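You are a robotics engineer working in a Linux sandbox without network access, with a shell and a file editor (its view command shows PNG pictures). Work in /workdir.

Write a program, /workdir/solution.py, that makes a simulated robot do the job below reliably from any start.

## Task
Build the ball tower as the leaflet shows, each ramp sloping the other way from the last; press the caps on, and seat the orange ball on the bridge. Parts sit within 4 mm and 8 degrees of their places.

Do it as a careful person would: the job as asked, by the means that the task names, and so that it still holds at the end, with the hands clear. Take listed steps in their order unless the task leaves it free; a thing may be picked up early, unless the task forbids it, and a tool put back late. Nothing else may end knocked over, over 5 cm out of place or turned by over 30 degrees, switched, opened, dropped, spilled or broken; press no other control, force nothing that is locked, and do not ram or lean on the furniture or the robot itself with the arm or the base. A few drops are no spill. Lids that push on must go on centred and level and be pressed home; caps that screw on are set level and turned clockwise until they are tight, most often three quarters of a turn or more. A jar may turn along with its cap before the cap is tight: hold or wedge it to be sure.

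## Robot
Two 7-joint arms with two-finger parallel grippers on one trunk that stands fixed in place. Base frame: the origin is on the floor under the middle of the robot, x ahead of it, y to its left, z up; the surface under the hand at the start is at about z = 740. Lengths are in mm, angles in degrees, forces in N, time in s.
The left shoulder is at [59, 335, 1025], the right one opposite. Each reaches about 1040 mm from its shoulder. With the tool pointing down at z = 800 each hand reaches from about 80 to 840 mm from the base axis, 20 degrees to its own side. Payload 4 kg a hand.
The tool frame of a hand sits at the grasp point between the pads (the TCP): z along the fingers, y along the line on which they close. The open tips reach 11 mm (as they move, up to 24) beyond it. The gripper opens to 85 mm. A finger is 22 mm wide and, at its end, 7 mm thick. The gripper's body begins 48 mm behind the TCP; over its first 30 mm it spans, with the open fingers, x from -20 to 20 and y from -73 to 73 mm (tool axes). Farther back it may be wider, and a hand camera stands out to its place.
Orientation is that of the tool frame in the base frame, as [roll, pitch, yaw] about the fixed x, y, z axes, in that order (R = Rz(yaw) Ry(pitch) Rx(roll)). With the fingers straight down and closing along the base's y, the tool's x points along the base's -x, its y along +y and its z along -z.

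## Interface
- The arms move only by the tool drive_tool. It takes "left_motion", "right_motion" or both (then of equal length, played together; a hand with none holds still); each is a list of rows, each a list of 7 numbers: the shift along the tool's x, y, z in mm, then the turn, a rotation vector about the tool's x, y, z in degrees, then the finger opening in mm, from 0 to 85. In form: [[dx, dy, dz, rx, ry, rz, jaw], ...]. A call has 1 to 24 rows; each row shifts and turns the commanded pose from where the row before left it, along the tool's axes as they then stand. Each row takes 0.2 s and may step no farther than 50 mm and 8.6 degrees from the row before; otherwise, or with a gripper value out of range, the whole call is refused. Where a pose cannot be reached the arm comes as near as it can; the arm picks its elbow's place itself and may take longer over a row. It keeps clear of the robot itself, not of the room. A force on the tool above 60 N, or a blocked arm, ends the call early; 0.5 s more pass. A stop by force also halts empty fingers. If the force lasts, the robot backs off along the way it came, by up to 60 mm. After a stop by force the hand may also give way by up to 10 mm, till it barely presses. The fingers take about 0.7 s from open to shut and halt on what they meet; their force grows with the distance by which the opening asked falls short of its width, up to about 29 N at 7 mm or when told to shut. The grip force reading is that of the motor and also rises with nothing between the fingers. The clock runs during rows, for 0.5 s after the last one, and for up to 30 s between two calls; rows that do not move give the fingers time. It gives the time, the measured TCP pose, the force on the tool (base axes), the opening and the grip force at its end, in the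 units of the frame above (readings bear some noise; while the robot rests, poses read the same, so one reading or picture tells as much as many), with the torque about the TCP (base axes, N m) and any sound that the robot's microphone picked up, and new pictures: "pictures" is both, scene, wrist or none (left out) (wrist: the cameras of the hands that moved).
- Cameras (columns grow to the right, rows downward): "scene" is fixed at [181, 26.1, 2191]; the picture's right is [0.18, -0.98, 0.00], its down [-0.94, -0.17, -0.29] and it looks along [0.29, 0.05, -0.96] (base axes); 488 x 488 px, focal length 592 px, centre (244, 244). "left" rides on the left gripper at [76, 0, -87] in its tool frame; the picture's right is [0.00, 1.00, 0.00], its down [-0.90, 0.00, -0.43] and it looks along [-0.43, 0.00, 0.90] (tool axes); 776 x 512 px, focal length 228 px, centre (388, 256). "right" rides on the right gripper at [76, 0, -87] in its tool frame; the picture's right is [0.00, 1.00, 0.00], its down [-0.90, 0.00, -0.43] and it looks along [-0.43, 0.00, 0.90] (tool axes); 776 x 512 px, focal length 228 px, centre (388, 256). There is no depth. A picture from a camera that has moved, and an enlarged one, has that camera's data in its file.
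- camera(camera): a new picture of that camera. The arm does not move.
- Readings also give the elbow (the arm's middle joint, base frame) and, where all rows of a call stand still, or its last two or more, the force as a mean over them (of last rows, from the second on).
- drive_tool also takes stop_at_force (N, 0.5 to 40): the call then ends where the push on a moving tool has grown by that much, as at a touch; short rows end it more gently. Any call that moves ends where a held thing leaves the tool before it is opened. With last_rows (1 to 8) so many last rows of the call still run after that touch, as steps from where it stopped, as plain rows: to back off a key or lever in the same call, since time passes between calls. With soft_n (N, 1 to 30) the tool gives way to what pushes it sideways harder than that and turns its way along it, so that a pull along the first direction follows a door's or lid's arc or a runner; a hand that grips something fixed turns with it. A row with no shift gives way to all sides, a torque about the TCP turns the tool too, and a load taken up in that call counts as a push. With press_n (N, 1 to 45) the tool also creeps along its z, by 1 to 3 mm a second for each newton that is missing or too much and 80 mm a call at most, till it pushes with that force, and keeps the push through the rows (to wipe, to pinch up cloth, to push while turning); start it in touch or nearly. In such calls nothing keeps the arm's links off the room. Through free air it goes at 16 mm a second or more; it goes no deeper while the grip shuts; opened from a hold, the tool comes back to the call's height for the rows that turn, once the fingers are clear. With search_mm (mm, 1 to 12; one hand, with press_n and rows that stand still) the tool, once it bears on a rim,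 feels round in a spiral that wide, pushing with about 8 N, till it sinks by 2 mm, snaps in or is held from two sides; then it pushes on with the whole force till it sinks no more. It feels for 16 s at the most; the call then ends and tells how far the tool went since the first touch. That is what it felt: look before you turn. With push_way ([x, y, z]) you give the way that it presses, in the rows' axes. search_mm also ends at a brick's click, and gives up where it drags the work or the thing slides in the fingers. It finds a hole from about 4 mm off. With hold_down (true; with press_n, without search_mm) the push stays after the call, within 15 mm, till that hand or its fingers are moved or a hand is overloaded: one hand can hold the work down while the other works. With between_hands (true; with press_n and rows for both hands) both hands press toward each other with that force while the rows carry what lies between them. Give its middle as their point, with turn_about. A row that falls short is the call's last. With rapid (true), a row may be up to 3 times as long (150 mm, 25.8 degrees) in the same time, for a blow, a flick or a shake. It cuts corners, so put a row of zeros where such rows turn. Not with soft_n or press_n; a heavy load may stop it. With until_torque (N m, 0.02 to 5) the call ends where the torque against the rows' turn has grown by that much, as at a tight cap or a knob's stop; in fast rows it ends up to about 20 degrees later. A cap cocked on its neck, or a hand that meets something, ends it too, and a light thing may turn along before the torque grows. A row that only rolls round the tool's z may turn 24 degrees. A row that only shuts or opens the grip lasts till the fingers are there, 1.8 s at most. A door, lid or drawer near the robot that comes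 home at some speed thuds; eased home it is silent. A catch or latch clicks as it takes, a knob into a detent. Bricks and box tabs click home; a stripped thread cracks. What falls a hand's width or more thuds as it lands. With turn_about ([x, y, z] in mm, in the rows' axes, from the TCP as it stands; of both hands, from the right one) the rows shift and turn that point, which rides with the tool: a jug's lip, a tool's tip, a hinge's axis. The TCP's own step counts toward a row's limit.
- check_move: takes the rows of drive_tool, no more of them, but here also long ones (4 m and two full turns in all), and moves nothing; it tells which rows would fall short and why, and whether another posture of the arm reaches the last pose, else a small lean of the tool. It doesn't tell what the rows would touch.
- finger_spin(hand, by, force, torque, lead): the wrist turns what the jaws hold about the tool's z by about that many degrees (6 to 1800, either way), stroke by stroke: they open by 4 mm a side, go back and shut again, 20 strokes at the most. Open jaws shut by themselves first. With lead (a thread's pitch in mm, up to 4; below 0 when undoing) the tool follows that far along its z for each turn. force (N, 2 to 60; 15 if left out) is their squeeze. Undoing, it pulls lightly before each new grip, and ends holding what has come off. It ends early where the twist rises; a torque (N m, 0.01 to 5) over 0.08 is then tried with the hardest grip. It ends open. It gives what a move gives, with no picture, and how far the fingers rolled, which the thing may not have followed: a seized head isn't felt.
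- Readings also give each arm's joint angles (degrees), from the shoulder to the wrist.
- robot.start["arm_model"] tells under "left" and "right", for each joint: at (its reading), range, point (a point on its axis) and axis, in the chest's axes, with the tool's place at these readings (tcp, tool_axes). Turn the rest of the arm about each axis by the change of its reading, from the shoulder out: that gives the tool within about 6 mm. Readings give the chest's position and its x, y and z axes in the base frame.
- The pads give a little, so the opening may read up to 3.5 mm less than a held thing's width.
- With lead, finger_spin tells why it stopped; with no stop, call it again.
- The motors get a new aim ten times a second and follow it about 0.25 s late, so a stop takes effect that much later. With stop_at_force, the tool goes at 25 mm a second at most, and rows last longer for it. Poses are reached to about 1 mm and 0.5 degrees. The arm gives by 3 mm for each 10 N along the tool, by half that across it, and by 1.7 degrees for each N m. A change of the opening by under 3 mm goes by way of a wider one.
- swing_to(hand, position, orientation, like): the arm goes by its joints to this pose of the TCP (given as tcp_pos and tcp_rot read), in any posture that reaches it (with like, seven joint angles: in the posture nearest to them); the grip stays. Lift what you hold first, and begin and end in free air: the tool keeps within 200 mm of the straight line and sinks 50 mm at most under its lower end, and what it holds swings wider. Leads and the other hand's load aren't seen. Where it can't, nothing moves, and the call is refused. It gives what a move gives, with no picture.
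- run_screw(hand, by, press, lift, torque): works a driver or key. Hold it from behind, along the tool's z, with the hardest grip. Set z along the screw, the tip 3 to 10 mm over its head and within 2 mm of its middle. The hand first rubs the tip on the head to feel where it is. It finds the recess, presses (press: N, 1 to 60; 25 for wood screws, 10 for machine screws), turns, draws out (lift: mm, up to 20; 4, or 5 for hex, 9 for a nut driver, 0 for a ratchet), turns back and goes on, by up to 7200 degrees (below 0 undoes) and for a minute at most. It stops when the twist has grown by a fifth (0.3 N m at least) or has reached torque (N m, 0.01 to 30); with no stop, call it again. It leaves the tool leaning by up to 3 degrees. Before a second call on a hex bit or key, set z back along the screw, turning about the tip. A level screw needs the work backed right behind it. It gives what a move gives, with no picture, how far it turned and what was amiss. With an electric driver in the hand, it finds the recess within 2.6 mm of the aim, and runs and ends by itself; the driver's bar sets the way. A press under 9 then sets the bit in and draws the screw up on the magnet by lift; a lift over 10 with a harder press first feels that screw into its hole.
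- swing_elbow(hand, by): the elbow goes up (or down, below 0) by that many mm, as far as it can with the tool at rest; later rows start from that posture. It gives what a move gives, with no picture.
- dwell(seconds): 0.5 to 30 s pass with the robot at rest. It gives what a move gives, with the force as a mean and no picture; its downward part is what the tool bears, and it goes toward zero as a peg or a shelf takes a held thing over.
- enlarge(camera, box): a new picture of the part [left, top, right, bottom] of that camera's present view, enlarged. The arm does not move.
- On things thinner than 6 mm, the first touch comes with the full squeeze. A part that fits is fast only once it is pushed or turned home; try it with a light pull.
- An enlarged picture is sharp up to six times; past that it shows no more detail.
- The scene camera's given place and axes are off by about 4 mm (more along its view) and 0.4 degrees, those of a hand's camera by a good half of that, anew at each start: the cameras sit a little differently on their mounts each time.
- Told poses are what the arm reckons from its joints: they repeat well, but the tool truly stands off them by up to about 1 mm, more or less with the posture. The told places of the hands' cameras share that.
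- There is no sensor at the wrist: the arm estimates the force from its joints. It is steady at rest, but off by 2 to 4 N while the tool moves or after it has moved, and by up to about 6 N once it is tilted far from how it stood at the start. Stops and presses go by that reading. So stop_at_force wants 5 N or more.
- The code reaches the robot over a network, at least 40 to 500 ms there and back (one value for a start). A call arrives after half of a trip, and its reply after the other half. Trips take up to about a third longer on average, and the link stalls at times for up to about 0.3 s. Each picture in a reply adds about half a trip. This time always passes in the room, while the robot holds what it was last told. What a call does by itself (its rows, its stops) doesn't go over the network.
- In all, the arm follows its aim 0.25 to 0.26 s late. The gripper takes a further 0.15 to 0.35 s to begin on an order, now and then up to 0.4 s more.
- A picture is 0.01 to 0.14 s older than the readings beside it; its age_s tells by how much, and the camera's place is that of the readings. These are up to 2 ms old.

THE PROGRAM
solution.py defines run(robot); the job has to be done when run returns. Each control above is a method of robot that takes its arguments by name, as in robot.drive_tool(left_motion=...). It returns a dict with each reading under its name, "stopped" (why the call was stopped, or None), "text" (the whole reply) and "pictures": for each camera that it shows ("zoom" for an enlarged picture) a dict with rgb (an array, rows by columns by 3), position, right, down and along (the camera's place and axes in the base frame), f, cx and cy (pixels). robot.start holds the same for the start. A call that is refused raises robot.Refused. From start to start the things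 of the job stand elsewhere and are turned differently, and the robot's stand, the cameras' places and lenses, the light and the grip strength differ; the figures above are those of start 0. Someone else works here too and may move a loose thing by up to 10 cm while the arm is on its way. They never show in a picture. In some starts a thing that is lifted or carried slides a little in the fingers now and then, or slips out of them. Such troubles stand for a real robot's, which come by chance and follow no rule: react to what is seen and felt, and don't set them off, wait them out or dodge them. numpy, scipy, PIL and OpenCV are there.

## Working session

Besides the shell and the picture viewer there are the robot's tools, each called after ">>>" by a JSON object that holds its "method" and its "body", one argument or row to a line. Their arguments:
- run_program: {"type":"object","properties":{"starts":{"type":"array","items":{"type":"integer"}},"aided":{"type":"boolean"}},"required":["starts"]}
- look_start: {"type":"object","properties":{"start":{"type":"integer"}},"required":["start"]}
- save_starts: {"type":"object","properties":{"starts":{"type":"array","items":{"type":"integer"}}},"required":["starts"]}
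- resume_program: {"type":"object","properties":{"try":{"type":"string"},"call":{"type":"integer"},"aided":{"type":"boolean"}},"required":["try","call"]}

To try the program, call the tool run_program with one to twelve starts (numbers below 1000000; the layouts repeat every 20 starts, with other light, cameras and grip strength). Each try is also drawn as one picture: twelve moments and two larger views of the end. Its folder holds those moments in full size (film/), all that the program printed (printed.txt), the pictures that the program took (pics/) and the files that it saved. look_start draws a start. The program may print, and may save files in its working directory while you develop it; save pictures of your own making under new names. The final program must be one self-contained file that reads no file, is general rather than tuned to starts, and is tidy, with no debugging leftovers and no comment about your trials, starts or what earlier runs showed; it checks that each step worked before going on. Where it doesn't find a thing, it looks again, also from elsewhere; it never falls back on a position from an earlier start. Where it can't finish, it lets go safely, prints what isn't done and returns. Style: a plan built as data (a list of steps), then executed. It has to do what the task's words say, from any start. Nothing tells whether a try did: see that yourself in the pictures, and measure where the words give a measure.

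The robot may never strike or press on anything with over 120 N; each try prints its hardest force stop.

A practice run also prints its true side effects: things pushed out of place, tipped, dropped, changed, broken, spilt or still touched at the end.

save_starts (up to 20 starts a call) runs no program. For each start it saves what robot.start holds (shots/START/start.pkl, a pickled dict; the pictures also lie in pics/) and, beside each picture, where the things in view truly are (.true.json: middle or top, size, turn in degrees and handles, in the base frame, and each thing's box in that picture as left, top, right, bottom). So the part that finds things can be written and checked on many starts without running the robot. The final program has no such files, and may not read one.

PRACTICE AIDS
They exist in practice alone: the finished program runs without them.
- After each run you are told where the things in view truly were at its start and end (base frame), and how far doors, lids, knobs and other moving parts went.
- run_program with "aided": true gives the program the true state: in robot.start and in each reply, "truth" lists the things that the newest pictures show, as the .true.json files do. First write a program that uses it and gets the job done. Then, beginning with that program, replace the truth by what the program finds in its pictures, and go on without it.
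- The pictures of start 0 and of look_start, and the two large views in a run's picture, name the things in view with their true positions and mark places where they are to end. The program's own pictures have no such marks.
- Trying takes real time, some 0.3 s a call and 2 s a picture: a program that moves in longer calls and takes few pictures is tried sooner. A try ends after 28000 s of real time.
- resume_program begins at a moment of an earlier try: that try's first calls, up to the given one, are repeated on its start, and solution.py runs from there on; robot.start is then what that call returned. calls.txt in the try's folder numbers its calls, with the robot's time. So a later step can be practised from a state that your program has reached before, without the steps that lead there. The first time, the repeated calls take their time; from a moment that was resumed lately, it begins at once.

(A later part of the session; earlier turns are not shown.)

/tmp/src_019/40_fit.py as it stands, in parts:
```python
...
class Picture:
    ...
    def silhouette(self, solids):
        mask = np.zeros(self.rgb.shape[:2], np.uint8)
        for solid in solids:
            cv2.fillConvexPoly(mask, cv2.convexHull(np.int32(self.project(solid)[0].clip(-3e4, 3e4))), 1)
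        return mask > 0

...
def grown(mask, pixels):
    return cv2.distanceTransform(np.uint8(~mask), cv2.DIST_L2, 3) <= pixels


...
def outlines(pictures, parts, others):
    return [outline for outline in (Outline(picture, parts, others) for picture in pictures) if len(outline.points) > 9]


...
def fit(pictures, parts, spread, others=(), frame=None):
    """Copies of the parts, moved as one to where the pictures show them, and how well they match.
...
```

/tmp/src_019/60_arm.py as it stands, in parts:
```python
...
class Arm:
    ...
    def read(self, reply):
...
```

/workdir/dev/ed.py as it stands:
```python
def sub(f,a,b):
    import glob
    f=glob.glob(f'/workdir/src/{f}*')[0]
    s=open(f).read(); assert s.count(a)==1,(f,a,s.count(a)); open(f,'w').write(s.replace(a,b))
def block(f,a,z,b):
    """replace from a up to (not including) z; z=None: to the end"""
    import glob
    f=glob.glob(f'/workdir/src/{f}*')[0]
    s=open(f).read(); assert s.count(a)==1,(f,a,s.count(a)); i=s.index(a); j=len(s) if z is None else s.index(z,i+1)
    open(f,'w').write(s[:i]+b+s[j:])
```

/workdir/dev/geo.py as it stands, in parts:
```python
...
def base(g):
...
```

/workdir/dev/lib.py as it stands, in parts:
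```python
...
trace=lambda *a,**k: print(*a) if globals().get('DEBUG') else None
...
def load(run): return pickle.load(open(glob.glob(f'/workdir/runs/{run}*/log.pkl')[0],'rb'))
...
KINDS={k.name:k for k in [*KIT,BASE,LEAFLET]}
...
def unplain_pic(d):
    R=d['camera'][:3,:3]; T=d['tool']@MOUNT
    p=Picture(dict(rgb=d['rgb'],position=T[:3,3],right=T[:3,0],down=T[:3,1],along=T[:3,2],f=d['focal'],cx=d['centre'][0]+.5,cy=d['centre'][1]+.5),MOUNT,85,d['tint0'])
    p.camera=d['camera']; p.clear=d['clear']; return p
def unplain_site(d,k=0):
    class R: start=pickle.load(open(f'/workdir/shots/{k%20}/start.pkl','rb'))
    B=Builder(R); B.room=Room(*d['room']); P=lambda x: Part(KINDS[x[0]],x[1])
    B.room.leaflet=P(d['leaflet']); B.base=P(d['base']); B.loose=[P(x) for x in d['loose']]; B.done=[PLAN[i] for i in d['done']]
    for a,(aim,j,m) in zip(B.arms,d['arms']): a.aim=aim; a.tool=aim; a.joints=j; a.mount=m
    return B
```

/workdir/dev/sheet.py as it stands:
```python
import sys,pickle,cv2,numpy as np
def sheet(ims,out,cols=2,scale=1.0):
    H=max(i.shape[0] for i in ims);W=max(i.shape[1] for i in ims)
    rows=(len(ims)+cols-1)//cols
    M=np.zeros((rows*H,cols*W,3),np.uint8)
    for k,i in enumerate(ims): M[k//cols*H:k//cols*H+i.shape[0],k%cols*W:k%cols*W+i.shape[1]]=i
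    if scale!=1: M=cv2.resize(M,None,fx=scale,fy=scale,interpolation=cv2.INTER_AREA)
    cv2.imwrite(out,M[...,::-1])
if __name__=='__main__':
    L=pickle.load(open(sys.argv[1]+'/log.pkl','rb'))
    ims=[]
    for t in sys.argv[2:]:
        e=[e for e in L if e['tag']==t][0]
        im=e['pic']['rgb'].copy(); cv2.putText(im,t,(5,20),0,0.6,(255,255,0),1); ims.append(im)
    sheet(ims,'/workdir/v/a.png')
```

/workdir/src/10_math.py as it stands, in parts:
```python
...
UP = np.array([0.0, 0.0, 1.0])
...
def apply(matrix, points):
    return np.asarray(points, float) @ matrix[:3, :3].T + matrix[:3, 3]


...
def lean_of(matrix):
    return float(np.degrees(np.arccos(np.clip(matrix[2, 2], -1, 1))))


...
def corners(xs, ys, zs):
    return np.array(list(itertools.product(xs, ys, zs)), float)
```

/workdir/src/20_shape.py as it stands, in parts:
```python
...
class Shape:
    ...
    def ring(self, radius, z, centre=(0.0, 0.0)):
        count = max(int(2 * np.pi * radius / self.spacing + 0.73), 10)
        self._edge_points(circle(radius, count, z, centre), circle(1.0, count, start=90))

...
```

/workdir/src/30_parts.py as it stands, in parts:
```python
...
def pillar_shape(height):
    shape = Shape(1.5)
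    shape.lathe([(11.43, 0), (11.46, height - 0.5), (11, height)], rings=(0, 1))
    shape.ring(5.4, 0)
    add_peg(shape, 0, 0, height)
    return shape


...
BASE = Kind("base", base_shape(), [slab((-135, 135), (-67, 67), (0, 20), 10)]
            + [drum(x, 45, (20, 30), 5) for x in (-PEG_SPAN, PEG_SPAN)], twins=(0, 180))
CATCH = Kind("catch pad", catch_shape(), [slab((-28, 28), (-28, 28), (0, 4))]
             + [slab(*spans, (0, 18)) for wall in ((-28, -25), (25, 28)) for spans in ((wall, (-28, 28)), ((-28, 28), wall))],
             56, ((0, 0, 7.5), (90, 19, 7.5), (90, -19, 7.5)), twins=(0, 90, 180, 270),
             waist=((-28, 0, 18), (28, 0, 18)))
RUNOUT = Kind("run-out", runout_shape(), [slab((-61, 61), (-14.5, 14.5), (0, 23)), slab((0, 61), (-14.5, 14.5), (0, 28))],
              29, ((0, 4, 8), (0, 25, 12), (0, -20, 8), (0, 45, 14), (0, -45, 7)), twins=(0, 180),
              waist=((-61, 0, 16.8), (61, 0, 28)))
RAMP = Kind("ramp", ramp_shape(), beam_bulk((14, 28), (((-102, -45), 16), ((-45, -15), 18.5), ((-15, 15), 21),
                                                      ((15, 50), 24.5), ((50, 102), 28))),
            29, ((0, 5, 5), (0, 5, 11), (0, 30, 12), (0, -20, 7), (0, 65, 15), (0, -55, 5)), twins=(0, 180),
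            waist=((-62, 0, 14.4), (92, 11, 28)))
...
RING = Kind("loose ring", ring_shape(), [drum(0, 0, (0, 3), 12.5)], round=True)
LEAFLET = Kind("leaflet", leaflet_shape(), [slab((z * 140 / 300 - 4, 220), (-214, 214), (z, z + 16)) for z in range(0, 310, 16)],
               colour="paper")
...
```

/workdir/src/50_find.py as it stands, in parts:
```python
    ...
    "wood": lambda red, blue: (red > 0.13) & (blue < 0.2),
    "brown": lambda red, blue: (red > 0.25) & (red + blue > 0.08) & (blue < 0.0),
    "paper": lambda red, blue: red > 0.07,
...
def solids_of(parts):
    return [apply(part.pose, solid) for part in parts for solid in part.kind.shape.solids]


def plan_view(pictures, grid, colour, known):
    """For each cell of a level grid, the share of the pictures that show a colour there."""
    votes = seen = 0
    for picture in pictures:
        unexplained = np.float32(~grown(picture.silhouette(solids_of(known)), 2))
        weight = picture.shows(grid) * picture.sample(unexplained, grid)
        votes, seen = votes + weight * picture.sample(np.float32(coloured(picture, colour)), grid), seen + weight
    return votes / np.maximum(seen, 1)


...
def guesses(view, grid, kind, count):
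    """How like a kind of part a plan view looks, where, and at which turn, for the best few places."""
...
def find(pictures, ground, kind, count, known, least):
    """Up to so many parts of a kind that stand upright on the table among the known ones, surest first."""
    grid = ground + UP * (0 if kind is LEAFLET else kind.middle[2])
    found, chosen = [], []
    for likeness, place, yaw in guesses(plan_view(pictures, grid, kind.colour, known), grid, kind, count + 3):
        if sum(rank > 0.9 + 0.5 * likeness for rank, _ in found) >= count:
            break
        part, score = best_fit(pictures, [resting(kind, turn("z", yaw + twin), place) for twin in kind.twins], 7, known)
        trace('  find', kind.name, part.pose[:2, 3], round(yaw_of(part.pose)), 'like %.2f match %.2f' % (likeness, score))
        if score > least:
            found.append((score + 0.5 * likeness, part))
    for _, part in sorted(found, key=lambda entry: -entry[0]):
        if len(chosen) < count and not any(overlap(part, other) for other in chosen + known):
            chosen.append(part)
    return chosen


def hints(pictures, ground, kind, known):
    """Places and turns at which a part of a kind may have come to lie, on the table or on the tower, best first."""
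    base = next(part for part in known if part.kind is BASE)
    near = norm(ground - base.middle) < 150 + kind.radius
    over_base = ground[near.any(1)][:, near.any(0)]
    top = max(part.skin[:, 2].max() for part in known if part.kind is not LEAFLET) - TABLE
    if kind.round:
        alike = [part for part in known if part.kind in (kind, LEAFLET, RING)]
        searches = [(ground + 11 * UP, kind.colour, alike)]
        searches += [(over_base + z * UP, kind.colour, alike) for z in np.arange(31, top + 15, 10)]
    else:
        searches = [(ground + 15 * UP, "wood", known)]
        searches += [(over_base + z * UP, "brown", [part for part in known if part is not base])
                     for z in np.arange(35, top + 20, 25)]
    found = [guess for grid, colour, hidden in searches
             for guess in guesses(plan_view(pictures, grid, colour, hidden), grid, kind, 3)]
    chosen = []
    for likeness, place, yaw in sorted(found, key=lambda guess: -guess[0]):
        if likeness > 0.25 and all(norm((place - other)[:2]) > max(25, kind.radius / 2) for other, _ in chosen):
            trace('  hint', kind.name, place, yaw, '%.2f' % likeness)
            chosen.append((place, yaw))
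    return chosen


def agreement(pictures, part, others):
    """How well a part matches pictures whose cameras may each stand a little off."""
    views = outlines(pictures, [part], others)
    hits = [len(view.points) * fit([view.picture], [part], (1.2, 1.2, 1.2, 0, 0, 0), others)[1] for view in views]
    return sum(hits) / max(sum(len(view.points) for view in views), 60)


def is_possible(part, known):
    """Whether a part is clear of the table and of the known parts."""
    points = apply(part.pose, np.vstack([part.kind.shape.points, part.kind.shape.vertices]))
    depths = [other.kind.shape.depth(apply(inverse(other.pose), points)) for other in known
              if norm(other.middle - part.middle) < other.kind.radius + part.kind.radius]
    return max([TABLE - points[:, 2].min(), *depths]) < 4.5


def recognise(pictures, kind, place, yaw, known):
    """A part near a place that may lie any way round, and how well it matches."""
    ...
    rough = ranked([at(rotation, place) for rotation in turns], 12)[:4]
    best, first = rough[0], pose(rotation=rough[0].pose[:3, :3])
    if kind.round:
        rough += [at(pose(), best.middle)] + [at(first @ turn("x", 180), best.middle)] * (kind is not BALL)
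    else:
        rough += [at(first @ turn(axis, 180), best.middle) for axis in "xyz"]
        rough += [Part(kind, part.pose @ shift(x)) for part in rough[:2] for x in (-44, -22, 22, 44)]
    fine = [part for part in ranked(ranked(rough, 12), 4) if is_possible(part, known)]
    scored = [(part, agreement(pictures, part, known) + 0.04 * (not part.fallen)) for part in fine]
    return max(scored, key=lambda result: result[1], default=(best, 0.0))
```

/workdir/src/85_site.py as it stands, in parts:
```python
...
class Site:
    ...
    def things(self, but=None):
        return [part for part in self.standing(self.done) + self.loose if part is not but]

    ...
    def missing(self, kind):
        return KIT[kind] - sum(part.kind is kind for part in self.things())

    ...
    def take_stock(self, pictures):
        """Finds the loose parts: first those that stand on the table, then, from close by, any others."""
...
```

View /workdir/v/a.png

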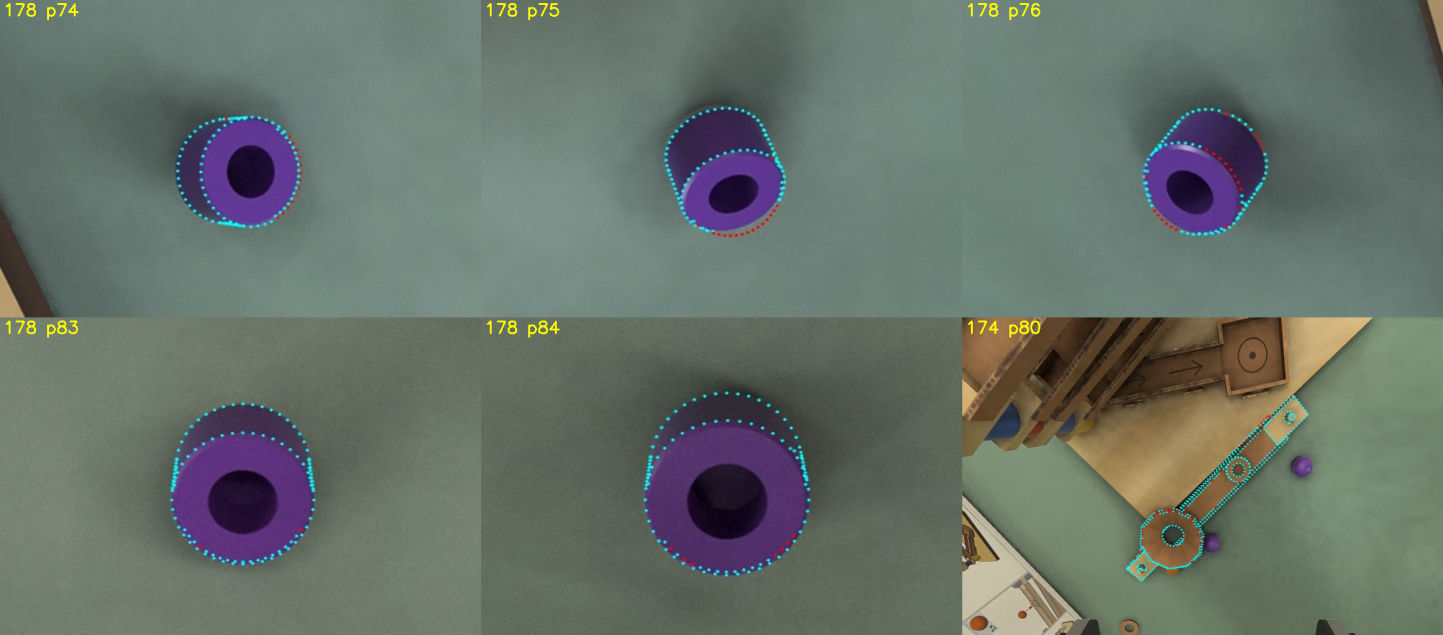

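```bash
cd /workdir && cat > dev/t25.py <<'E'
exec(open('/workdir/dev/lib.py').read())
for d in sorted(glob.glob('/workdir/runs/02[01]*')):
    T=open(d+'/trace.txt').read(); cs=re.findall(r' c(\d+) dump',T)
    P,S=pickle.load(open(d+'/d%03d.pkl'%int(cs[0]),'rb')); P=[unplain_pic(p) for p in P]; B=unplain_site(S,int(d[-3:]))
    A=[];W=[]
    for p in P:
        others=[t for t in B.things() if t.kind is not BASE]
        top=p.silhouette([apply(B.base.pose,corners((-132,132),(-66,66),(20,)))])&~grown(p.silhouette(solids_of(others)+solids_of([B.base])[1:]),4)&p.clear
        w=p.silhouette([apply(t.pose,s) for t in others if t.kind in(RAMP,RUNOUT,CATCH) for s in t.kind.shape.solids[4*(t.kind is RAMP):]]); w=~grown(~w,2)&p.clear
        f=np.dstack([p.tint,p.logs.mean(2)])
        A.append(f[top]); W.append(f[w])
    A=np.vstack(A);W=np.vstack(W)
    print(d[-3:],'base',*[np.percentile(A[:,k],(5,50,95)) for k in range(3)],'wood',*[np.percentile(W[:,k],(10,50,90)) for k in range(3)])
E
python3 dev/t25.py; grep -h "find cap" runs/01[89]*/trace.txt runs/02*/trace.txt | awk '$(NF-2)>0.5{print $NF}' | sort -n | awk '{a[NR]=$1} END{print NR; for(i=1;i<=NR;i+=int(NR/25)) printf "%s ",a[i]}'
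```

```text
162 base [0.28 0.3  0.33] [-0.25 -0.18 -0.14] [4.9  5.1  5.22] wood [0.4  0.45 0.48] [-0.24 -0.21 -0.15] [4.07 4.43 4.68]
163 base [0.24 0.28 0.31] [-0.22 -0.17 -0.13] [5.02 5.24 5.38] wood [0.38 0.44 0.46] [-0.26 -0.22 -0.17] [4.24 4.67 4.87]
166 base [0.27 0.3  0.32] [-0.24 -0.18 -0.14] [4.91 5.12 5.31] wood [0.36 0.44 0.47] [-0.26 -0.21 -0.14] [4.07 4.55 4.77]
168 base [0.26 0.29 0.32] [-0.24 -0.19 -0.15] [4.95 5.19 5.35] wood [0.4  0.44 0.48] [-0.27 -0.22 -0.17] [4.21 4.6  4.8 ]
169 base [0.29 0.31 0.34] [-0.24 -0.19 -0.15] [4.65 5.05 5.18] wood [0.03 0.45 0.47] [-0.23 -0.2  -0.01] [4.21 4.54 4.73]
170 base [0.13 0.29 0.34] [-0.26 -0.18 -0.09] [4.85 5.23 5.43] wood [0.39 0.46 0.51] [-0.31 -0.23 -0.17] [4.09 4.52 4.89]
171 base [0.26 0.29 0.31] [-0.23 -0.18 -0.15] [5.04 5.2  5.34] wood [0.37 0.44 0.46] [-0.24 -0.21 -0.16] [4.27 4.6  4.77]
172 base [0.28 0.31 0.46] [-0.24 -0.19 -0.15] [4.46 5.08 5.22] wood [0.39 0.45 0.47] [-0.25 -0.21 -0.16] [4.03 4.4  4.66]
173 base [0.27 0.3  0.33] [-0.24 -0.19 -0.15] [5.01 5.17 5.27] wood [0.39 0.45 0.48] [-0.26 -0.22 -0.16] [4.14 4.48 4.75]
174 base [0.26 0.29 0.32] [-0.22 -0.17 -0.13] [5.01 5.18 5.33] wood [0.02 0.44 0.49] [-0.27 -0.2  -0.02] [4.03 4.54 4.79]
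177 base [0.23 0.3  0.33] [-0.24 -0.18 -0.12] [4.9  5.21 5.36] wood [0.4  0.46 0.48] [-0.26 -0.21 -0.16] [4.08 4.53 4.74]
178 base [0.29 0.31 0.33] [-0.24 -0.19 -0.15] [4.82 5.03 5.19] wood [0.41 0.46 0.48] [-0.25 -0.22 -0.16] [4.19 4.43 4.6 ]
234
0.67 0.77 0.79 0.81 0.82 0.83 0.85 0.86 0.87 0.88 0.89 0.90 0.90 0.91 0.91 0.92 0.92 0.92 0.93 0.93 0.94 0.94 0.95 0.95 0.96 0.96 
```

```bash
cd /workdir && python3 - <<'E'
import sys; sys.path.insert(0,'dev')
from ed import *
sub('50','''(red > 0.25) & (red + blue > 0.08) & (blue < 0.0),''','''(red > 0.37) & (red < 0.56) & (blue > -0.34) & (blue < -0.05),''')
sub('50','''def plan_view(pictures, grid, colour, known):
    """For each cell of a level grid, the share of the pictures that show a colour there."""''','''def plan_view(pictures, grid, colour, solids):
    """For each cell of a level grid, the share of the pictures that show a colour there, outside some solids."""''')
sub('50','picture.silhouette(solids_of(known)), 2)','picture.silhouette(solids), 2)')
sub('50','kind.colour, known), grid, kind, count + 3)','kind.colour, solids_of(known)), grid, kind, count + 3)')
block('50','    if kind.round:\n        alike','    chosen = []\n    for likeness','''    if kind.round:
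        alike = solids_of(part for part in known if part.kind in (kind, LEAFLET, RING))
        searches = [(ground + 11 * UP, kind.colour, alike)]
        searches += [(over_base + z * UP, kind.colour, alike) for z in np.arange(31, top + 15, 10)]
    else:
        sides = [corners(xs, ys, (0, 20)) for end in (-1, 1)
                 for xs, ys in (((-145, 145), [77 * end]), ([145 * end], (-77, 77)))]
        but_base_top = solids_of(part for part in known if part is not base)
        but_base_top += [apply(base.pose, solid) for solid in sides + BASE.shape.solids[1:]]
        searches = [(ground + 15 * UP, "wood", solids_of(known))]
        searches += [(over_base + z * UP, "brown", but_base_top) for z in np.arange(35, top + 25, 15)]
    found = []
    for grid, colour, solids in searches:
        view = np.pad(plan_view(pictures, grid, colour, solids)[4:-4, 4:-4], 4)
        found += guesses(view, grid, kind, 3)
''')
sub('30','''    shape.ring(5.4, 0)
    shape.ball''','''    shape.ring(5.1, 0)
    shape.ball''')
block('50','def agreement','def is_possible','''def agreement(pictures, part, others):
    """The share and the length of a part's edges that pictures show, if their cameras may each stand a little off."""
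    views = outlines(pictures, [part], others)
    hits = sum(len(view.points) * fit([view.picture], [part], (1.2, 1.2, 1.2, 0, 0, 0), others)[1] for view in views)
    return hits / max(sum(len(view.points) for view in views), 60), hits * part.kind.shape.spacing


''')
sub('50','''    scored = [(part, agreement(pictures, part, known) + 0.04 * (not part.fallen)) for part in fine]
    return max(scored, key=lambda result: result[1], default=(best, 0.0))
''','''    scored = [(part, *agreement(pictures, part, known)) for part in fine]
    for r in scored: trace('     cand', r[0].middle, round(lean_of(r[0].pose)), '%.2f %.0f' % r[1:])
    return max(scored, key=lambda result: result[1] ** 2 * result[2], default=(best, 0.0))[:2]
''')
E
cat > dev/t26.py <<'E'
exec(open('/workdir/dev/lib.py').read())
A=sys.argv[1:]
for a in A:
    r,s,c,k=a.split(':'); d=f'/workdir/runs/{r}_start{s}'; kind=KINDS[k.replace('_',' ')]
    cs=[int(x) for x in re.findall(r' c(\d+) dump',open(d+'/trace.txt').read())]; c=min(x for x in cs if x>=int(c))
    P,S=pickle.load(open(d+'/d%03d.pkl'%c,'rb')); P=[unplain_pic(p) for p in P]; B=unplain_site(S,int(s))
    B.track_down=lambda *a:None; B.take_stock(P); t=time.time()
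    H=[];trace=lambda *a,**k: H.append('%s %d %s'%(a[2].round(),a[3],a[4]))
    hints(P,B.room.ground,kind,B.things()+[B.room.leaflet]); print(a,B.missing(kind),'%.0fs'%(time.time()-t),'; '.join(H[:4]),flush=True)
    trace=lambda *a,**k:None
E
python3 dev/t26.py 020:162:115:ramp 020:166:280:ramp 020:168:245:ramp 020:169:375:ramp 021:171:403:bridge 021:172:45:catch_pad 021:173:181:ramp 021:173:243:ramp 021:174:402:bridge 021:177:389:bridge 021:178:236:ramp; DEBUG=1 python3 - <<'E'
exec(open('/workdir/dev/lib.py').read()); DEBUG=1
for r,s,c in (('021',178,423),('020',162,563),('020',170,133),('020',162,219)):
    P,S,name,place,yaw=pickle.load(open(f'/workdir/runs/{r}_start{s}/d{c:03d}.pkl','rb')); P=[unplain_pic(p) for p in P]; B=unplain_site(S,s)
    part,sc=recognise(P,KINDS[name],place,yaw,B.things()); print(name,part.middle,part.heading,lean_of(part.pose),sc)
E
```

```text
020:162:115:ramp 2 2s [573. 299. 755.] 273 0.86; [507. -58. 755.] 15 0.66; [576. 221. 790.] 93 0.36
020:166:280:ramp 1 5s [420. 183. 755.] 183 0.59
020:168:245:ramp 1 2s [489. -53. 755.] 3 0.66
020:169:375:ramp 1 5s [480.  20. 790.] 180 0.45
021:171:403:bridge 1 6s [ 240. -274.  755.] 90 0.67; [240. 266. 755.] 90 0.66; [570. 155. 805.] 279 0.46; [600. 254. 790.] 45 0.32
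021:172:45:catch_pad 1 1s [438. 162. 775.] 342 0.84
021:173:181:ramp 1 3s [504. 270. 755.] 90 0.68; [501. 195. 755.] 90 0.55
021:173:243:ramp 1 3s 
021:174:402:bridge 1 6s [552.  12. 755.] 192 0.82; [471.  -3. 755.] 9 0.47; [666.  36. 755.] 9 0.46; [594. -39. 790.] 261 0.27
021:177:389:bridge 1 6s [516. 198. 775.] 213 0.70; [615. 258. 775.] 30 0.41; [453. 156. 775.] 33 0.36
021:178:236:ramp 1 4s [513. 329. 775.] 258 0.58; [498. 260. 775.] 78 0.57; [534. 440. 755.] 255 0.36
     cand [440.62 190.86 750.25] 149 0.96 513
     cand [440.4  190.92 750.14] 152 0.93 496
     cand [437.28 190.18 756.14] 30 0.90 414
     cand [440.39 190.93 750.1 ] 152 0.93 502
     cand [440.83 190.79 750.21] 148 0.94 504
     cand [436.49 192.   750.25] 0 0.38 177
cap [440.62 190.86 750.25] 12.313255112285916 148.7785267224928 0.9606741573033708
     cand [847.03 327.24 749.86] 0 0.98 450
     cand [847.03 327.24 749.86] 0 0.98 450
     cand [847.37 327.09 749.4 ] 84 0.47 249
     cand [847.61 326.96 748.36] 131 0.48 260
     cand [847.48 327.17 749.31] 88 0.46 253
cap [847.03 327.24 749.86] 3.029470008186763e-10 8.537736462515939e-07 0.9803921568627451
     cand [ 573.54 -120.76  783.32] 0 0.96 567
     cand [ 573.55 -120.78  783.34] 0 0.96 566
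     cand [ 575.52 -126.15  779.9 ] 113 0.28 212
yellow pillar [ 573.54 -120.76  783.32] -3.969631734435097e-09 0.17714151765433342 0.9642857142857143
     cand [326.77  72.38 770.77] 92 0.81 452
     cand [326.78  72.38 770.76] 92 0.80 448
     cand [326.76  72.4  770.82] 92 0.78 430
     cand [324.35  75.83 763.27] 6 0.22 99
blue pillar [326.77  72.38 770.77] -98.19727661102863 92.19932963590189 0.8091397849462365
```

```bash
cd /workdir; cat mk.sh; wc -l src/*.py dev/*.py; ls runs | tail -30
```

```text
cd /workdir; cat src/*.py dev/trace.py > solution.py
    92 src/10_math.py
   108 src/20_shape.py
   301 src/30_parts.py
   220 src/40_fit.py
   212 src/50_find.py
   202 src/60_arm.py
   127 src/70_plan.py
   145 src/75_grasp.py
    41 src/80_steps.py
   223 src/85_site.py
   299 src/90_build.py
    27 dev/collect.py
    23 dev/drop.py
    24 dev/e1.py
    34 dev/e2.py
    26 dev/e3.py
    29 dev/e4.py
    42 dev/e5.py
    10 dev/ed.py
    18 dev/g1.py
     8 dev/g2.py
   138 dev/geo.py
    13 dev/lean.py
    45 dev/lib.py
     7 dev/ps.py
    16 dev/rect.py
    15 dev/sheet.py
    19 dev/t1.py
    18 dev/t10.py
    19 dev/t11.py
    12 dev/t12.py
    19 dev/t13.py
     9 dev/t14.py
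    17 dev/t15.py
    17 dev/t16.py
    23 dev/t17.py
     5 dev/t18.py
    14 dev/t19.py
    13 dev/t2.py
    11 dev/t20.py
    12 dev/t21.py
    13 dev/t22.py
    10 dev/t23.py
    11 dev/t24.py
    13 dev/t25.py
    10 dev/t26.py
    25 dev/t3.py
    25 dev/t4.py
    13 dev/t5.py
     5 dev/t6.py
    12 dev/t7.py
    23 dev/t8.py
     3 dev/t9.py
     6 dev/tr.py
    39 dev/trace.py
    75 dev/xlib.py
     9 dev/zs.py
  2945 total
016_start151
016_start152
016_start154
016_start155
016_start156
016_start157
016_start158
016_start159
017_start159
018_start144
018_start145
018_start155
018_start156
018_start159
018_start160
018_start161
018_start167
019_start144
020_start162
020_start163
020_start166
020_start168
020_start169
020_start170
021_start171
021_start172
021_start173
021_start174
021_start177
021_start178
```

```bash
cd /workdir; cat src/10_math.py src/20_shape.py src/30_parts.py
```

```text
"""Builds the ball tower of the leaflet with a two-armed robot.

The hand cameras find the parts: a colour search gives rough places, and the edges of each
part's solid model are then fitted to enlarged pictures. The job is a list of steps (PLAN),
each of which fetches one part, measures it in the fingers, sets it on its seat and checks it.
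Lengths are in mm and angles in degrees; a pose is a 4 x 4 matrix in the robot's base frame.
"""
import itertools
from contextlib import suppress
from dataclasses import dataclass
from functools import cache, cached_property

import cv2
import numpy as np
from scipy import ndimage
from scipy.optimize import least_squares
from scipy.spatial import ConvexHull
from scipy.spatial.transform import Rotation

HANDS = ("left", "right")
TABLE = 740.0
UP = np.array([0.0, 0.0, 1.0])


# ---------------------------------------------------------------- poses

def pose(position=(0, 0, 0), rotation=None):
    matrix = np.eye(4)
    matrix[:3, 3] = position
    if rotation is not None:
        matrix[:3, :3] = rotation
    return matrix


def turn(axis, angle):
    return pose(rotation=Rotation.from_euler(axis, angle, degrees=True).as_matrix())


def shift(x=0.0, y=0.0, z=0.0):
    return pose((x, y, z))


def raised(matrix, height):
    return shift(z=height) @ matrix


def upright(x, y, z, yaw=0.0):
    return shift(x, y, z) @ turn("z", yaw)


def nudge(step):
    """The pose for a shift (three numbers) and a rotation vector (three more)."""
    return pose(step[:3], Rotation.from_rotvec(np.asarray(step[3:], float), degrees=True).as_matrix())


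def step_of(matrix):
    return np.r_[matrix[:3, 3], Rotation.from_matrix(matrix[:3, :3]).as_rotvec(degrees=True)]


def inverse(matrix):
    return pose(-matrix[:3, :3].T @ matrix[:3, 3], matrix[:3, :3].T)


def apply(matrix, points):
    return np.asarray(points, float) @ matrix[:3, :3].T + matrix[:3, 3]


def yaw_of(matrix):
    return float(np.degrees(np.arctan2(matrix[1, 0], matrix[0, 0])))


def lean_of(matrix):
    return float(np.degrees(np.arccos(np.clip(matrix[2, 2], -1, 1))))


def wrap(angle):
    return (angle + 180.0) % 360.0 - 180.0


def norm(vectors):
    return np.linalg.norm(vectors, axis=-1)


def circle(radius, count, z=0.0, centre=(0.0, 0.0), start=0.0):
    angles = np.radians(start) + np.arange(count) * 2 * np.pi / count
    return np.c_[centre[0] + radius * np.cos(angles), centre[1] + radius * np.sin(angles), np.full(count, z)]


def corners(xs, ys, zs):
    return np.array(list(itertools.product(xs, ys, zs)), float)


# ---------------------------------------------------------------- solid models

class Shape:
    """A part as convex solids, with the edges that a camera can see on it."""

    def __init__(self, spacing):
        self.spacing = spacing
        self.solids = []
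        self.faces = []
        self.lathes = []
        self.balls = []
        self.points = np.zeros((0, 3))
        self.tangents = np.zeros((0, 3))

    def _edge_points(self, points, tangents):
        self.points = np.vstack([self.points, points])
        self.tangents = np.vstack([self.tangents, tangents])

    def line(self, *path):
        path = np.array(path, float)
        for a, b in zip(path, path[1:]):
            count = int(norm(b - a) / self.spacing + 0.73) or 1
            along = (np.arange(count)[:, None] + 0.5) / count
            self._edge_points(a + along * (b - a), np.tile((b - a) / norm(b - a), (count, 1)))

    def ring(self, radius, z, centre=(0.0, 0.0)):
        count = max(int(2 * np.pi * radius / self.spacing + 0.73), 10)
        self._edge_points(circle(radius, count, z, centre), circle(1.0, count, start=90))

    def solid(self, points, edges=True):
        points = np.array(points, float)
        planes = ConvexHull(points).equations
        faces = planes[~np.tril(planes[:, :3] @ planes[:, :3].T > 0.99999, -1).any(1)]
        self.solids.append(points)
        self.faces.append(faces)
        if edges:
            on_face = np.abs(points @ faces[:, :3].T + faces[:, 3]) < 0.01
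            for a, b in itertools.combinations(range(len(points)), 2):
                if (on_face[a] & on_face[b]).sum() > 1:
                    self.line(points[a], points[b])

    def box(self, xs, ys, zs, edges=True):
        self.solid(corners(xs, ys, zs), edges)

    def plate(self, outline, ys, edges=True):
        """An outline in x and z, drawn out along y."""
        self.solid([(x, y, z) for x, z in outline for y in ys], edges)

    def lathe(self, profile, centre=(0.0, 0.0), rings=()):
        """A round body from (radius, height) pairs; rings picks the pairs that are sharp edges."""
        self.solid(np.vstack([circle(r, 16, z, centre) for r, z in profile]), edges=False)
        self.lathes.append((np.array(centre, float), np.array(profile, float)))
        for index in rings:
            self.ring(*profile[index], centre)

    def ball(self, radius, centre):
        centre = np.array(centre, float)
        levels = np.radians(np.arange(-75, 76, 30))
        self.solid(centre + np.vstack([circle(radius * np.cos(a), 10, radius * np.sin(a)) for a in levels]), False)
        self.balls.append((centre, radius))

    def _contours(self, eye):
        """Where the round bodies turn away from the eye."""
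        for centre, profile in self.lathes:
            reach = max(norm(eye[:2] - centre), 1e-6)
            bearing = np.arctan2(*(eye[:2] - centre)[::-1])
            for (r0, z0), (r1, z1) in zip(profile, profile[1:]):
                cosine = (r0 + (r0 - r1) / (z1 - z0) * (z0 - eye[2])) / reach
                if abs(cosine) >= 1:
                    continue
                count = int((z1 - z0) / self.spacing + 0.73) or 1
                along = (np.arange(count)[:, None] + 0.5) / count
                for angle in bearing + np.arccos(cosine) * np.array([-1, 1]):
                    out = np.array([np.cos(angle), np.sin(angle)])
                    a, b = np.r_[centre + r0 * out, z0], np.r_[centre + r1 * out, z1]
                    yield a + along * (b - a), np.tile((b - a) / norm(b - a), (count, 1))
        for centre, radius in self.balls:
            sight = eye - centre
            axes = Rotation.align_vectors([sight], [UP])[0].as_matrix()
            sine = radius / norm(sight)
            rim = circle(radius * np.sqrt(1 - sine ** 2), 56, radius * sine)
            yield centre + rim @ axes.T, circle(1.0, 56, start=90) @ axes.T

    def edges(self, eye):
        points, tangents = zip((self.points, self.tangents), *self._contours(eye))
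        return np.vstack(points), np.vstack(tangents)

    def hides(self, points, eye):
        """Which of the points lie behind a solid, seen from the eye."""
        hidden = np.zeros(len(points), bool)
        for faces in self.faces:
            at_point = points @ faces[:, :3].T + faces[:, 3] + 0.08
            rate = faces[:, :3] @ eye + faces[:, 3] + 0.08 - at_point
            crossing = -at_point / np.where(np.abs(rate) < 1e-9, 1e-9, rate)
            enter = np.where(rate < 0, crossing, 0).max(1).clip(0)
            leave = np.where(rate >= 0, crossing, 1).min(1).clip(max=1)
            hidden |= enter < leave
        return hidden

    def depth(self, points):
        """How deep the deepest of some points is inside a solid."""
        return max(-(points @ faces[:, :3].T + faces[:, 3]).max(1).min() for faces in self.faces)

    @property
    def vertices(self):
        return np.vstack(self.solids)


# ---------------------------------------------------------------- the parts of the kit

PEG_SPAN, PEG_HEIGHT = 115.0, 10.0
PEG_ROW = upright(0, 45, 20)
GUIDES = upright(-13, 4.34, 20, -32)


def add_peg(shape, x, y, z):
    shape.lathe([(5.07, z), (5.07, z + 6.5), (3, z + PEG_HEIGHT)], (x, y), rings=(0, 2))


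def add_arrow(shape, tail, head, floor, barb):
    """A printed arrow that points along -x on a floor given by two (x, z) points."""
    def on_floor(x, y):
        return x, y, np.interp(x, *zip(*floor)) + 0.15

    for edge in (-0.5, 0.5):
        shape.line(on_floor(tail, edge), on_floor(head + 2, edge))
        for side in (-1, 1):
            shape.line(on_floor(head + 1.4 * edge, 0), on_floor(head + barb[0] + 1.4 * edge, side * barb[1]))


def base_shape():
    shape = Shape(5.0)
    quarters = zip(((135, 67), (-135, 67), (-135, -67), (135, -67)), range(0, 360, 90))
    outline = np.vstack([circle(10, 16, 0, centre, start)[:5] for centre, start in quarters])
    shape.solid(np.vstack([outline, outline + 20 * UP]), edges=False)
    shape.line(*outline + 20 * UP, outline[0] + 20 * UP)
    for end in (-1, 1):
        add_peg(shape, *apply(PEG_ROW, (end * PEG_SPAN, 0, 0)))
    ridges = [(x, side * y, 90 - side * 90, half) for x, y, half in ((-56.8, 16.55, 10), (3.2, 16.55, 10), (60.4, 30, 13))
              for side in (-1, 1)] + [(-92.9, 0, 90, 6), (89.95, 0, -90, 13)]
    for x, y, yaw, half in ridges:
        wedge = [(along, across, z) for along in (-half, half) for across, z in ((-1.5, 0), (1.5, 0), (1.5, 5), (-1.5, 2))]
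        shape.solid(apply(GUIDES @ upright(x, y, 0, yaw), wedge))
    return shape


def add_end_blocks(shape, heights):
    for xs, x, height in zip(((-130, -90), (90, 130)), (-PEG_SPAN, PEG_SPAN), heights):
        shape.box(xs, (-11.5, 11.5), (0, height))
        add_peg(shape, x, 0, height)


def ramp_shape():
    shape = Shape(3.5)
    add_end_blocks(shape, (14, 28))
    top, bottom = [(-102, 14), (-66, 14), (92, 28), (102, 28)], [(-102, 0), (-62, 0), (92, 11), (102, 11)]
    for side in (-1, 1):
        ys = (11.5 * side, 14.5 * side)
        for i in range(3):
            shape.plate(top[i:i + 2] + bottom[i:i + 2], ys, edges=False)
        for y, edge in ((ys[0], top), (ys[1], top), (ys[1], bottom)):
            shape.line(*[(x, y, z) for x, z in edge])
        for (x, high), (_, low) in ((top[0], bottom[0]), (top[-1], bottom[-1])):
            shape.line((x, ys[0], high), (x, ys[1], high), (x, ys[1], low))
    floor = [(-66, 3), (90, 18)]
    shape.plate(floor + [(90, 15), (-66, 0)], (-11.5, 11.5))
    for tail, head in ((52, 20.7), (0, -30)):
        add_arrow(shape, tail, head, floor, (8.2, 6.3))
    return shape


def bridge_shape():
    shape = Shape(3.5)
    add_end_blocks(shape, (14, 14))
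    for side in (-1, 1):
        shape.box((-102, 102), (11.5 * side, 14.5 * side), (0, 14))
    shape.box((-45, 90), (-11.5, 11.5), (11, 14), edges=False)
    shape.lathe([(12.5, 14), (12.5, 17)], (45, 0), rings=(0, 1))
    shape.ring(6.6, 17, (45, 0))
    rims = [circle(radius, 10, z, (-58, 0)) for radius, z in ((34, 32.7), (36, 30), (12.7, 15.5))]
    for i in range(10):
        shape.solid([rim[j] for rim in rims for j in (i - 1, i)], edges=False)
    for rim in rims:
        shape.line(*rim, rim[0])
    return shape


def runout_shape():
    shape = Shape(3.0)
    for side in (-1, 1):
        shape.plate([(-61, 0), (-61, 16.8), (61, 28), (61, 0)], (11.5 * side, 14.5 * side))
    shape.box((58, 61), (-11.5, 11.5), (0, 28))
    floor = [(-61, 6), (58, 17.5)]
    shape.plate(floor + [(58, 0), (-61, 0)], (-11.5, 11.5))
    for tail, head in ((39, 8.1), (-14, -43.5)):
        add_arrow(shape, tail, head, floor, (8.6, 5.7))
    return shape


def catch_shape():
    shape = Shape(2.5)
    shape.box((-28, 28), (-28, 28), (0, 4), edges=False)
    shape.box((25, 28), (-28, 28), (0, 18), edges=False)
    for side in (-1, 1):
        shape.box((-28, 28), (25 * side, 28 * side), (0, 18), edges=False)
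        shape.box((-28, -25), (11.5 * side, 28 * side), (0, 18), edges=False)
    half = [(28, 28), (-28, 28), (-28, 11.5), (-25, 11.5), (-25, 25), (25, 25)]
    outline = half + [(x, -y) for x, y in half[::-1]]
    shape.line(*[(x, y, 18) for x, y in outline + outline[:1]])
    shape.line(*[(28 * x, 28 * y, 0) for x, y in ((1, 1), (-1, 1), (-1, -1), (1, -1), (1, 1))])
    shape.line((-28, -11.5, 4), (-28, 11.5, 4))
    for x, y in outline:
        shape.line((x, y, 4), (x, y, 18))
    for radius in (2.8, 12.2, 13.4):
        shape.ring(radius, 4.15)
    return shape


def pillar_shape(height):
    shape = Shape(1.5)
    shape.lathe([(11.43, 0), (11.46, height - 0.5), (11, height)], rings=(0, 1))
    shape.ring(5.4, 0)
    add_peg(shape, 0, 0, height)
    return shape


def cap_shape():
    shape = Shape(1.5)
    shape.lathe([(10.5, 0), (10.5, 13)], rings=(0, 1))
    shape.ring(5.1, 0)
    shape.ball(10.3, (0, 0, 10.35))
    return shape


def ball_shape():
    shape = Shape(1.5)
    shape.ball(9.4, (0, 0, 9.4))
    return shape


def ring_shape():
    shape = Shape(1.5)
    shape.lathe([(12.5, 0), (12.5, 3)], rings=(1,))
    shape.ring(6.6, 3)
    return shape


def leaflet_shape():
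    shape = Shape(6.0)
    shape.plate([(0, 0), (140, 300), (200, 0)], (-210, 210), edges=False)
    shape.line((140, -210, 300), (0, -210, 0), (0, 210, 0), (140, 210, 300))
    return shape


def slab(xs, ys, zs, radius=0.0):
    """An upright box as its middle and half sizes, widened by a radius in x and y."""
    spans = np.array([xs, ys, zs], float)
    return np.r_[spans.mean(1), np.ptp(spans, axis=1) / 2, radius]


def drum(x, y, zs, radius):
    return slab((x, x), (y, y), zs, radius)


def beam_bulk(heights, walls):
    ends = [(slab(xs, (-11.5, 11.5), (0, height)), drum(x, 0, (height, height + PEG_HEIGHT), 5))
            for xs, x, height in zip(((-130, -90), (90, 130)), (-PEG_SPAN, PEG_SPAN), heights)]
    return [*ends[0], *ends[1]] + [slab(xs, (-14.5, 14.5), (0, top)) for xs, top in walls]


@dataclass(eq=False)
class Kind:
    """A sort of part: how it looks, what room it takes, and where the fingers may hold it."""
    name: str
    shape: Shape
    bulk: list
    width: float = 0.0
    holds: tuple = ()    # (turn, shift that way, height of the fingertips' lowest corner), best first
    colour: str = "wood"
    twins: tuple = (0,)  # turns after which the part looks much the same
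    round: bool = False
    waist: tuple = ()    # (x, bottom, top) of a wooden part's side wall, at two places

    @cached_property
    def height(self):
        return self.shape.vertices[:, 2].max()

    @cached_property
    def middle(self):
        return (self.shape.vertices.min(0) + self.shape.vertices.max(0)) / 2

    @cached_property
    def radius(self):
        return norm(self.shape.vertices - self.middle).max()

    @cached_property
    def skin(self):
        """Points spread over the outside of the part's bulk."""
        points = []
        for box in self.bulk:
            spans = [np.linspace(c - h, c + h, int(np.ceil(h / 6)) + 1) for c, h in zip(box[:2], box[3:5])]
            rim = circle(box[6], 8 if box[6] else 1)
            points += [corner + rim for corner in corners(*spans, (box[2] - box[5], box[2] + box[5]))]
        return np.vstack(points)


def pillar(colour, height, holds):
    bulk = [drum(0, 0, (0, height), 11.5), drum(0, 0, (height, height + PEG_HEIGHT), 5)]
    return Kind(f"{colour} pillar", pillar_shape(height), bulk, 23, holds, colour, round=True)


BASE = Kind("base", base_shape(), [slab((-135, 135), (-67, 67), (0, 20), 10)]
            + [drum(x, 45, (20, 30), 5) for x in (-PEG_SPAN, PEG_SPAN)], twins=(0, 180))
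CATCH = Kind("catch pad", catch_shape(), [slab((-28, 28), (-28, 28), (0, 4))]
             + [slab(*spans, (0, 18)) for wall in ((-28, -25), (25, 28)) for spans in ((wall, (-28, 28)), ((-28, 28), wall))],
             56, ((0, 0, 7.5), (90, 19, 7.5), (90, -19, 7.5)), twins=(0, 90, 180, 270),
             waist=((-28, 0, 18), (28, 0, 18)))
RUNOUT = Kind("run-out", runout_shape(), [slab((-61, 61), (-14.5, 14.5), (0, 23)), slab((0, 61), (-14.5, 14.5), (0, 28))],
              29, ((0, 4, 8), (0, 25, 12), (0, -20, 8), (0, 45, 14), (0, -45, 7)), twins=(0, 180),
              waist=((-61, 0, 16.8), (61, 0, 28)))
RAMP = Kind("ramp", ramp_shape(), beam_bulk((14, 28), (((-102, -45), 16), ((-45, -15), 18.5), ((-15, 15), 21),
                                                      ((15, 50), 24.5), ((50, 102), 28))),
            29, ((0, 5, 5), (0, 5, 11), (0, 30, 12), (0, -20, 7), (0, 65, 15), (0, -55, 5)), twins=(0, 180),
            waist=((-62, 0, 14.4), (92, 11, 28)))
BRIDGE = Kind("bridge", bridge_shape(), beam_bulk((14, 14), (((-102, 102), 14),))
              + [drum(-58, 0, (14, 33), 36), drum(45, 0, (14, 17), 12.5)],
              29, ((0, 0, 3), (0, 18, 3), (0, 45, 3)), twins=(0, 180), waist=((-102, 0, 14), (102, 0, 14)))
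YELLOW = pillar("yellow", 38, ((0, 0, 14), (0, 0, 24)))
BLUE = pillar("blue", 30, ((0, 0, 8), (0, 0, 17)))
RED = pillar("red", 16, ((0, 0, 3),))
CAP = Kind("cap", cap_shape(), [drum(0, 0, (0, 20.5), 10.5)], 21, ((0, 0, 2.5),), "purple", round=True)
BALL = Kind("ball", ball_shape(), [drum(0, 0, (0, 18.8), 9.4)], 18.8, ((0, 0, 3.8), (0, -5, 3.8)), "orange", round=True)
RING = Kind("loose ring", ring_shape(), [drum(0, 0, (0, 3), 12.5)], round=True)
LEAFLET = Kind("leaflet", leaflet_shape(), [slab((z * 140 / 300 - 4, 220), (-214, 214), (z, z + 16)) for z in range(0, 310, 16)],
               colour="paper")
KIT = {BRIDGE: 1, RAMP: 4, RUNOUT: 1, CATCH: 1, BLUE: 4, RED: 4, YELLOW: 2, CAP: 2, BALL: 1, RING: 1}


@dataclass(eq=False)
class Part:
    kind: Kind
    pose: np.ndarray

    @property
    def middle(self):
        return apply(self.pose, self.kind.middle)

    @property
    def skin(self):
        return apply(self.pose, self.kind.skin)

    @property
    def heading(self):
        """The level direction of a wooden part's length, or that in which a round one leans."""
        return yaw_of(self.pose @ turn("z", 90)) - 90 if self.kind.round else yaw_of(self.pose)

    @property
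    def fallen(self):
        return lean_of(self.pose) > 30

    @property
    def astray(self):
        """Whether the part does anything but stand on the table."""
        return lean_of(self.pose) > 4 or self.pose[2, 3] > TABLE + 6

    def distance_to(self, other):
        return norm(self.middle - other.middle) if self.kind.round else norm(self.skin - other.skin).max()


# ---------------------------------------------------------------- the gripper

MOUNT = pose((76, 0, -87), Rotation.from_matrix(np.c_[(0, 1, 0), (-.9025, 0, -.4308), (-.4308, 0, .9025)]).as_matrix())


def fingertip(opening):
    """How far the fingertips reach beyond the tool's point."""
    return 11 + np.sqrt(57.15 ** 2 - (opening / 2 - 5) ** 2) - 43.1


def finger_solids(opening):
    """The fingers and the palm in the tool's frame, as the corners of convex solids."""
    y, z = opening / 2, fingertip(opening)
    outlines = [(11, [(y, z), (y + 7.3, z), (y + 7.3, z - 38), (y, z - 38)]),
                (8, [(y + 7, z - 3), (y + 13, z - 7), (y + 17, z - 38), (y + 7, z - 38)]),
                (11, [(y + 8, z - 40), (y + 30, z - 42), (70, -62), (70, -92), (y + 8, z - 55)]),
                (20, [(y + 1, z - 38), (y + 16, z - 38), (24, -82), (3, -76)])]
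    solids = [np.array([(x, side * across, along) for x in (-half, half) for across, along in outline])
              for half, outline in outlines for side in (-1, 1)]
    return solids + [np.vstack([circle(40, 12, -90), circle(40, 12, -67), corners((-32, 32), (-15, 15), (-60,))])]


@cache
def finger_skin(opening):
    """Points over the outside of the fingers, each with the room that it needs."""
    points = []
    for index, solid in enumerate(finger_solids(opening)[:8]):
        for a, b in itertools.combinations(solid, 2):
            line = np.linspace(a, b, int(norm(b - a) / (7 if index < 4 else 25)) + 2)
            points.append(np.c_[line, np.full(len(line), 0 if index < 4 else 4)])
    points = np.vstack(points)
    return points[np.unique(np.round(points / (4, 4, 6, 1)), axis=0, return_index=True)[1]]


# The palm, the cameras and the wrist as balls: x, y, z and radius.
HAND_BALLS = np.array([(0, 0, -105, 52), (0, 0, -160, 55), (0, 0, -215, 54), (0, 0, -265, 58), (50, 0, -120, 28),
                       (85, 0, -103, 31), (-46, 0, -105, 30), (58, 25, -175, 38), (58, -25, -175, 38)], float)
WRIST = np.array([0, 0, -309.5])
```

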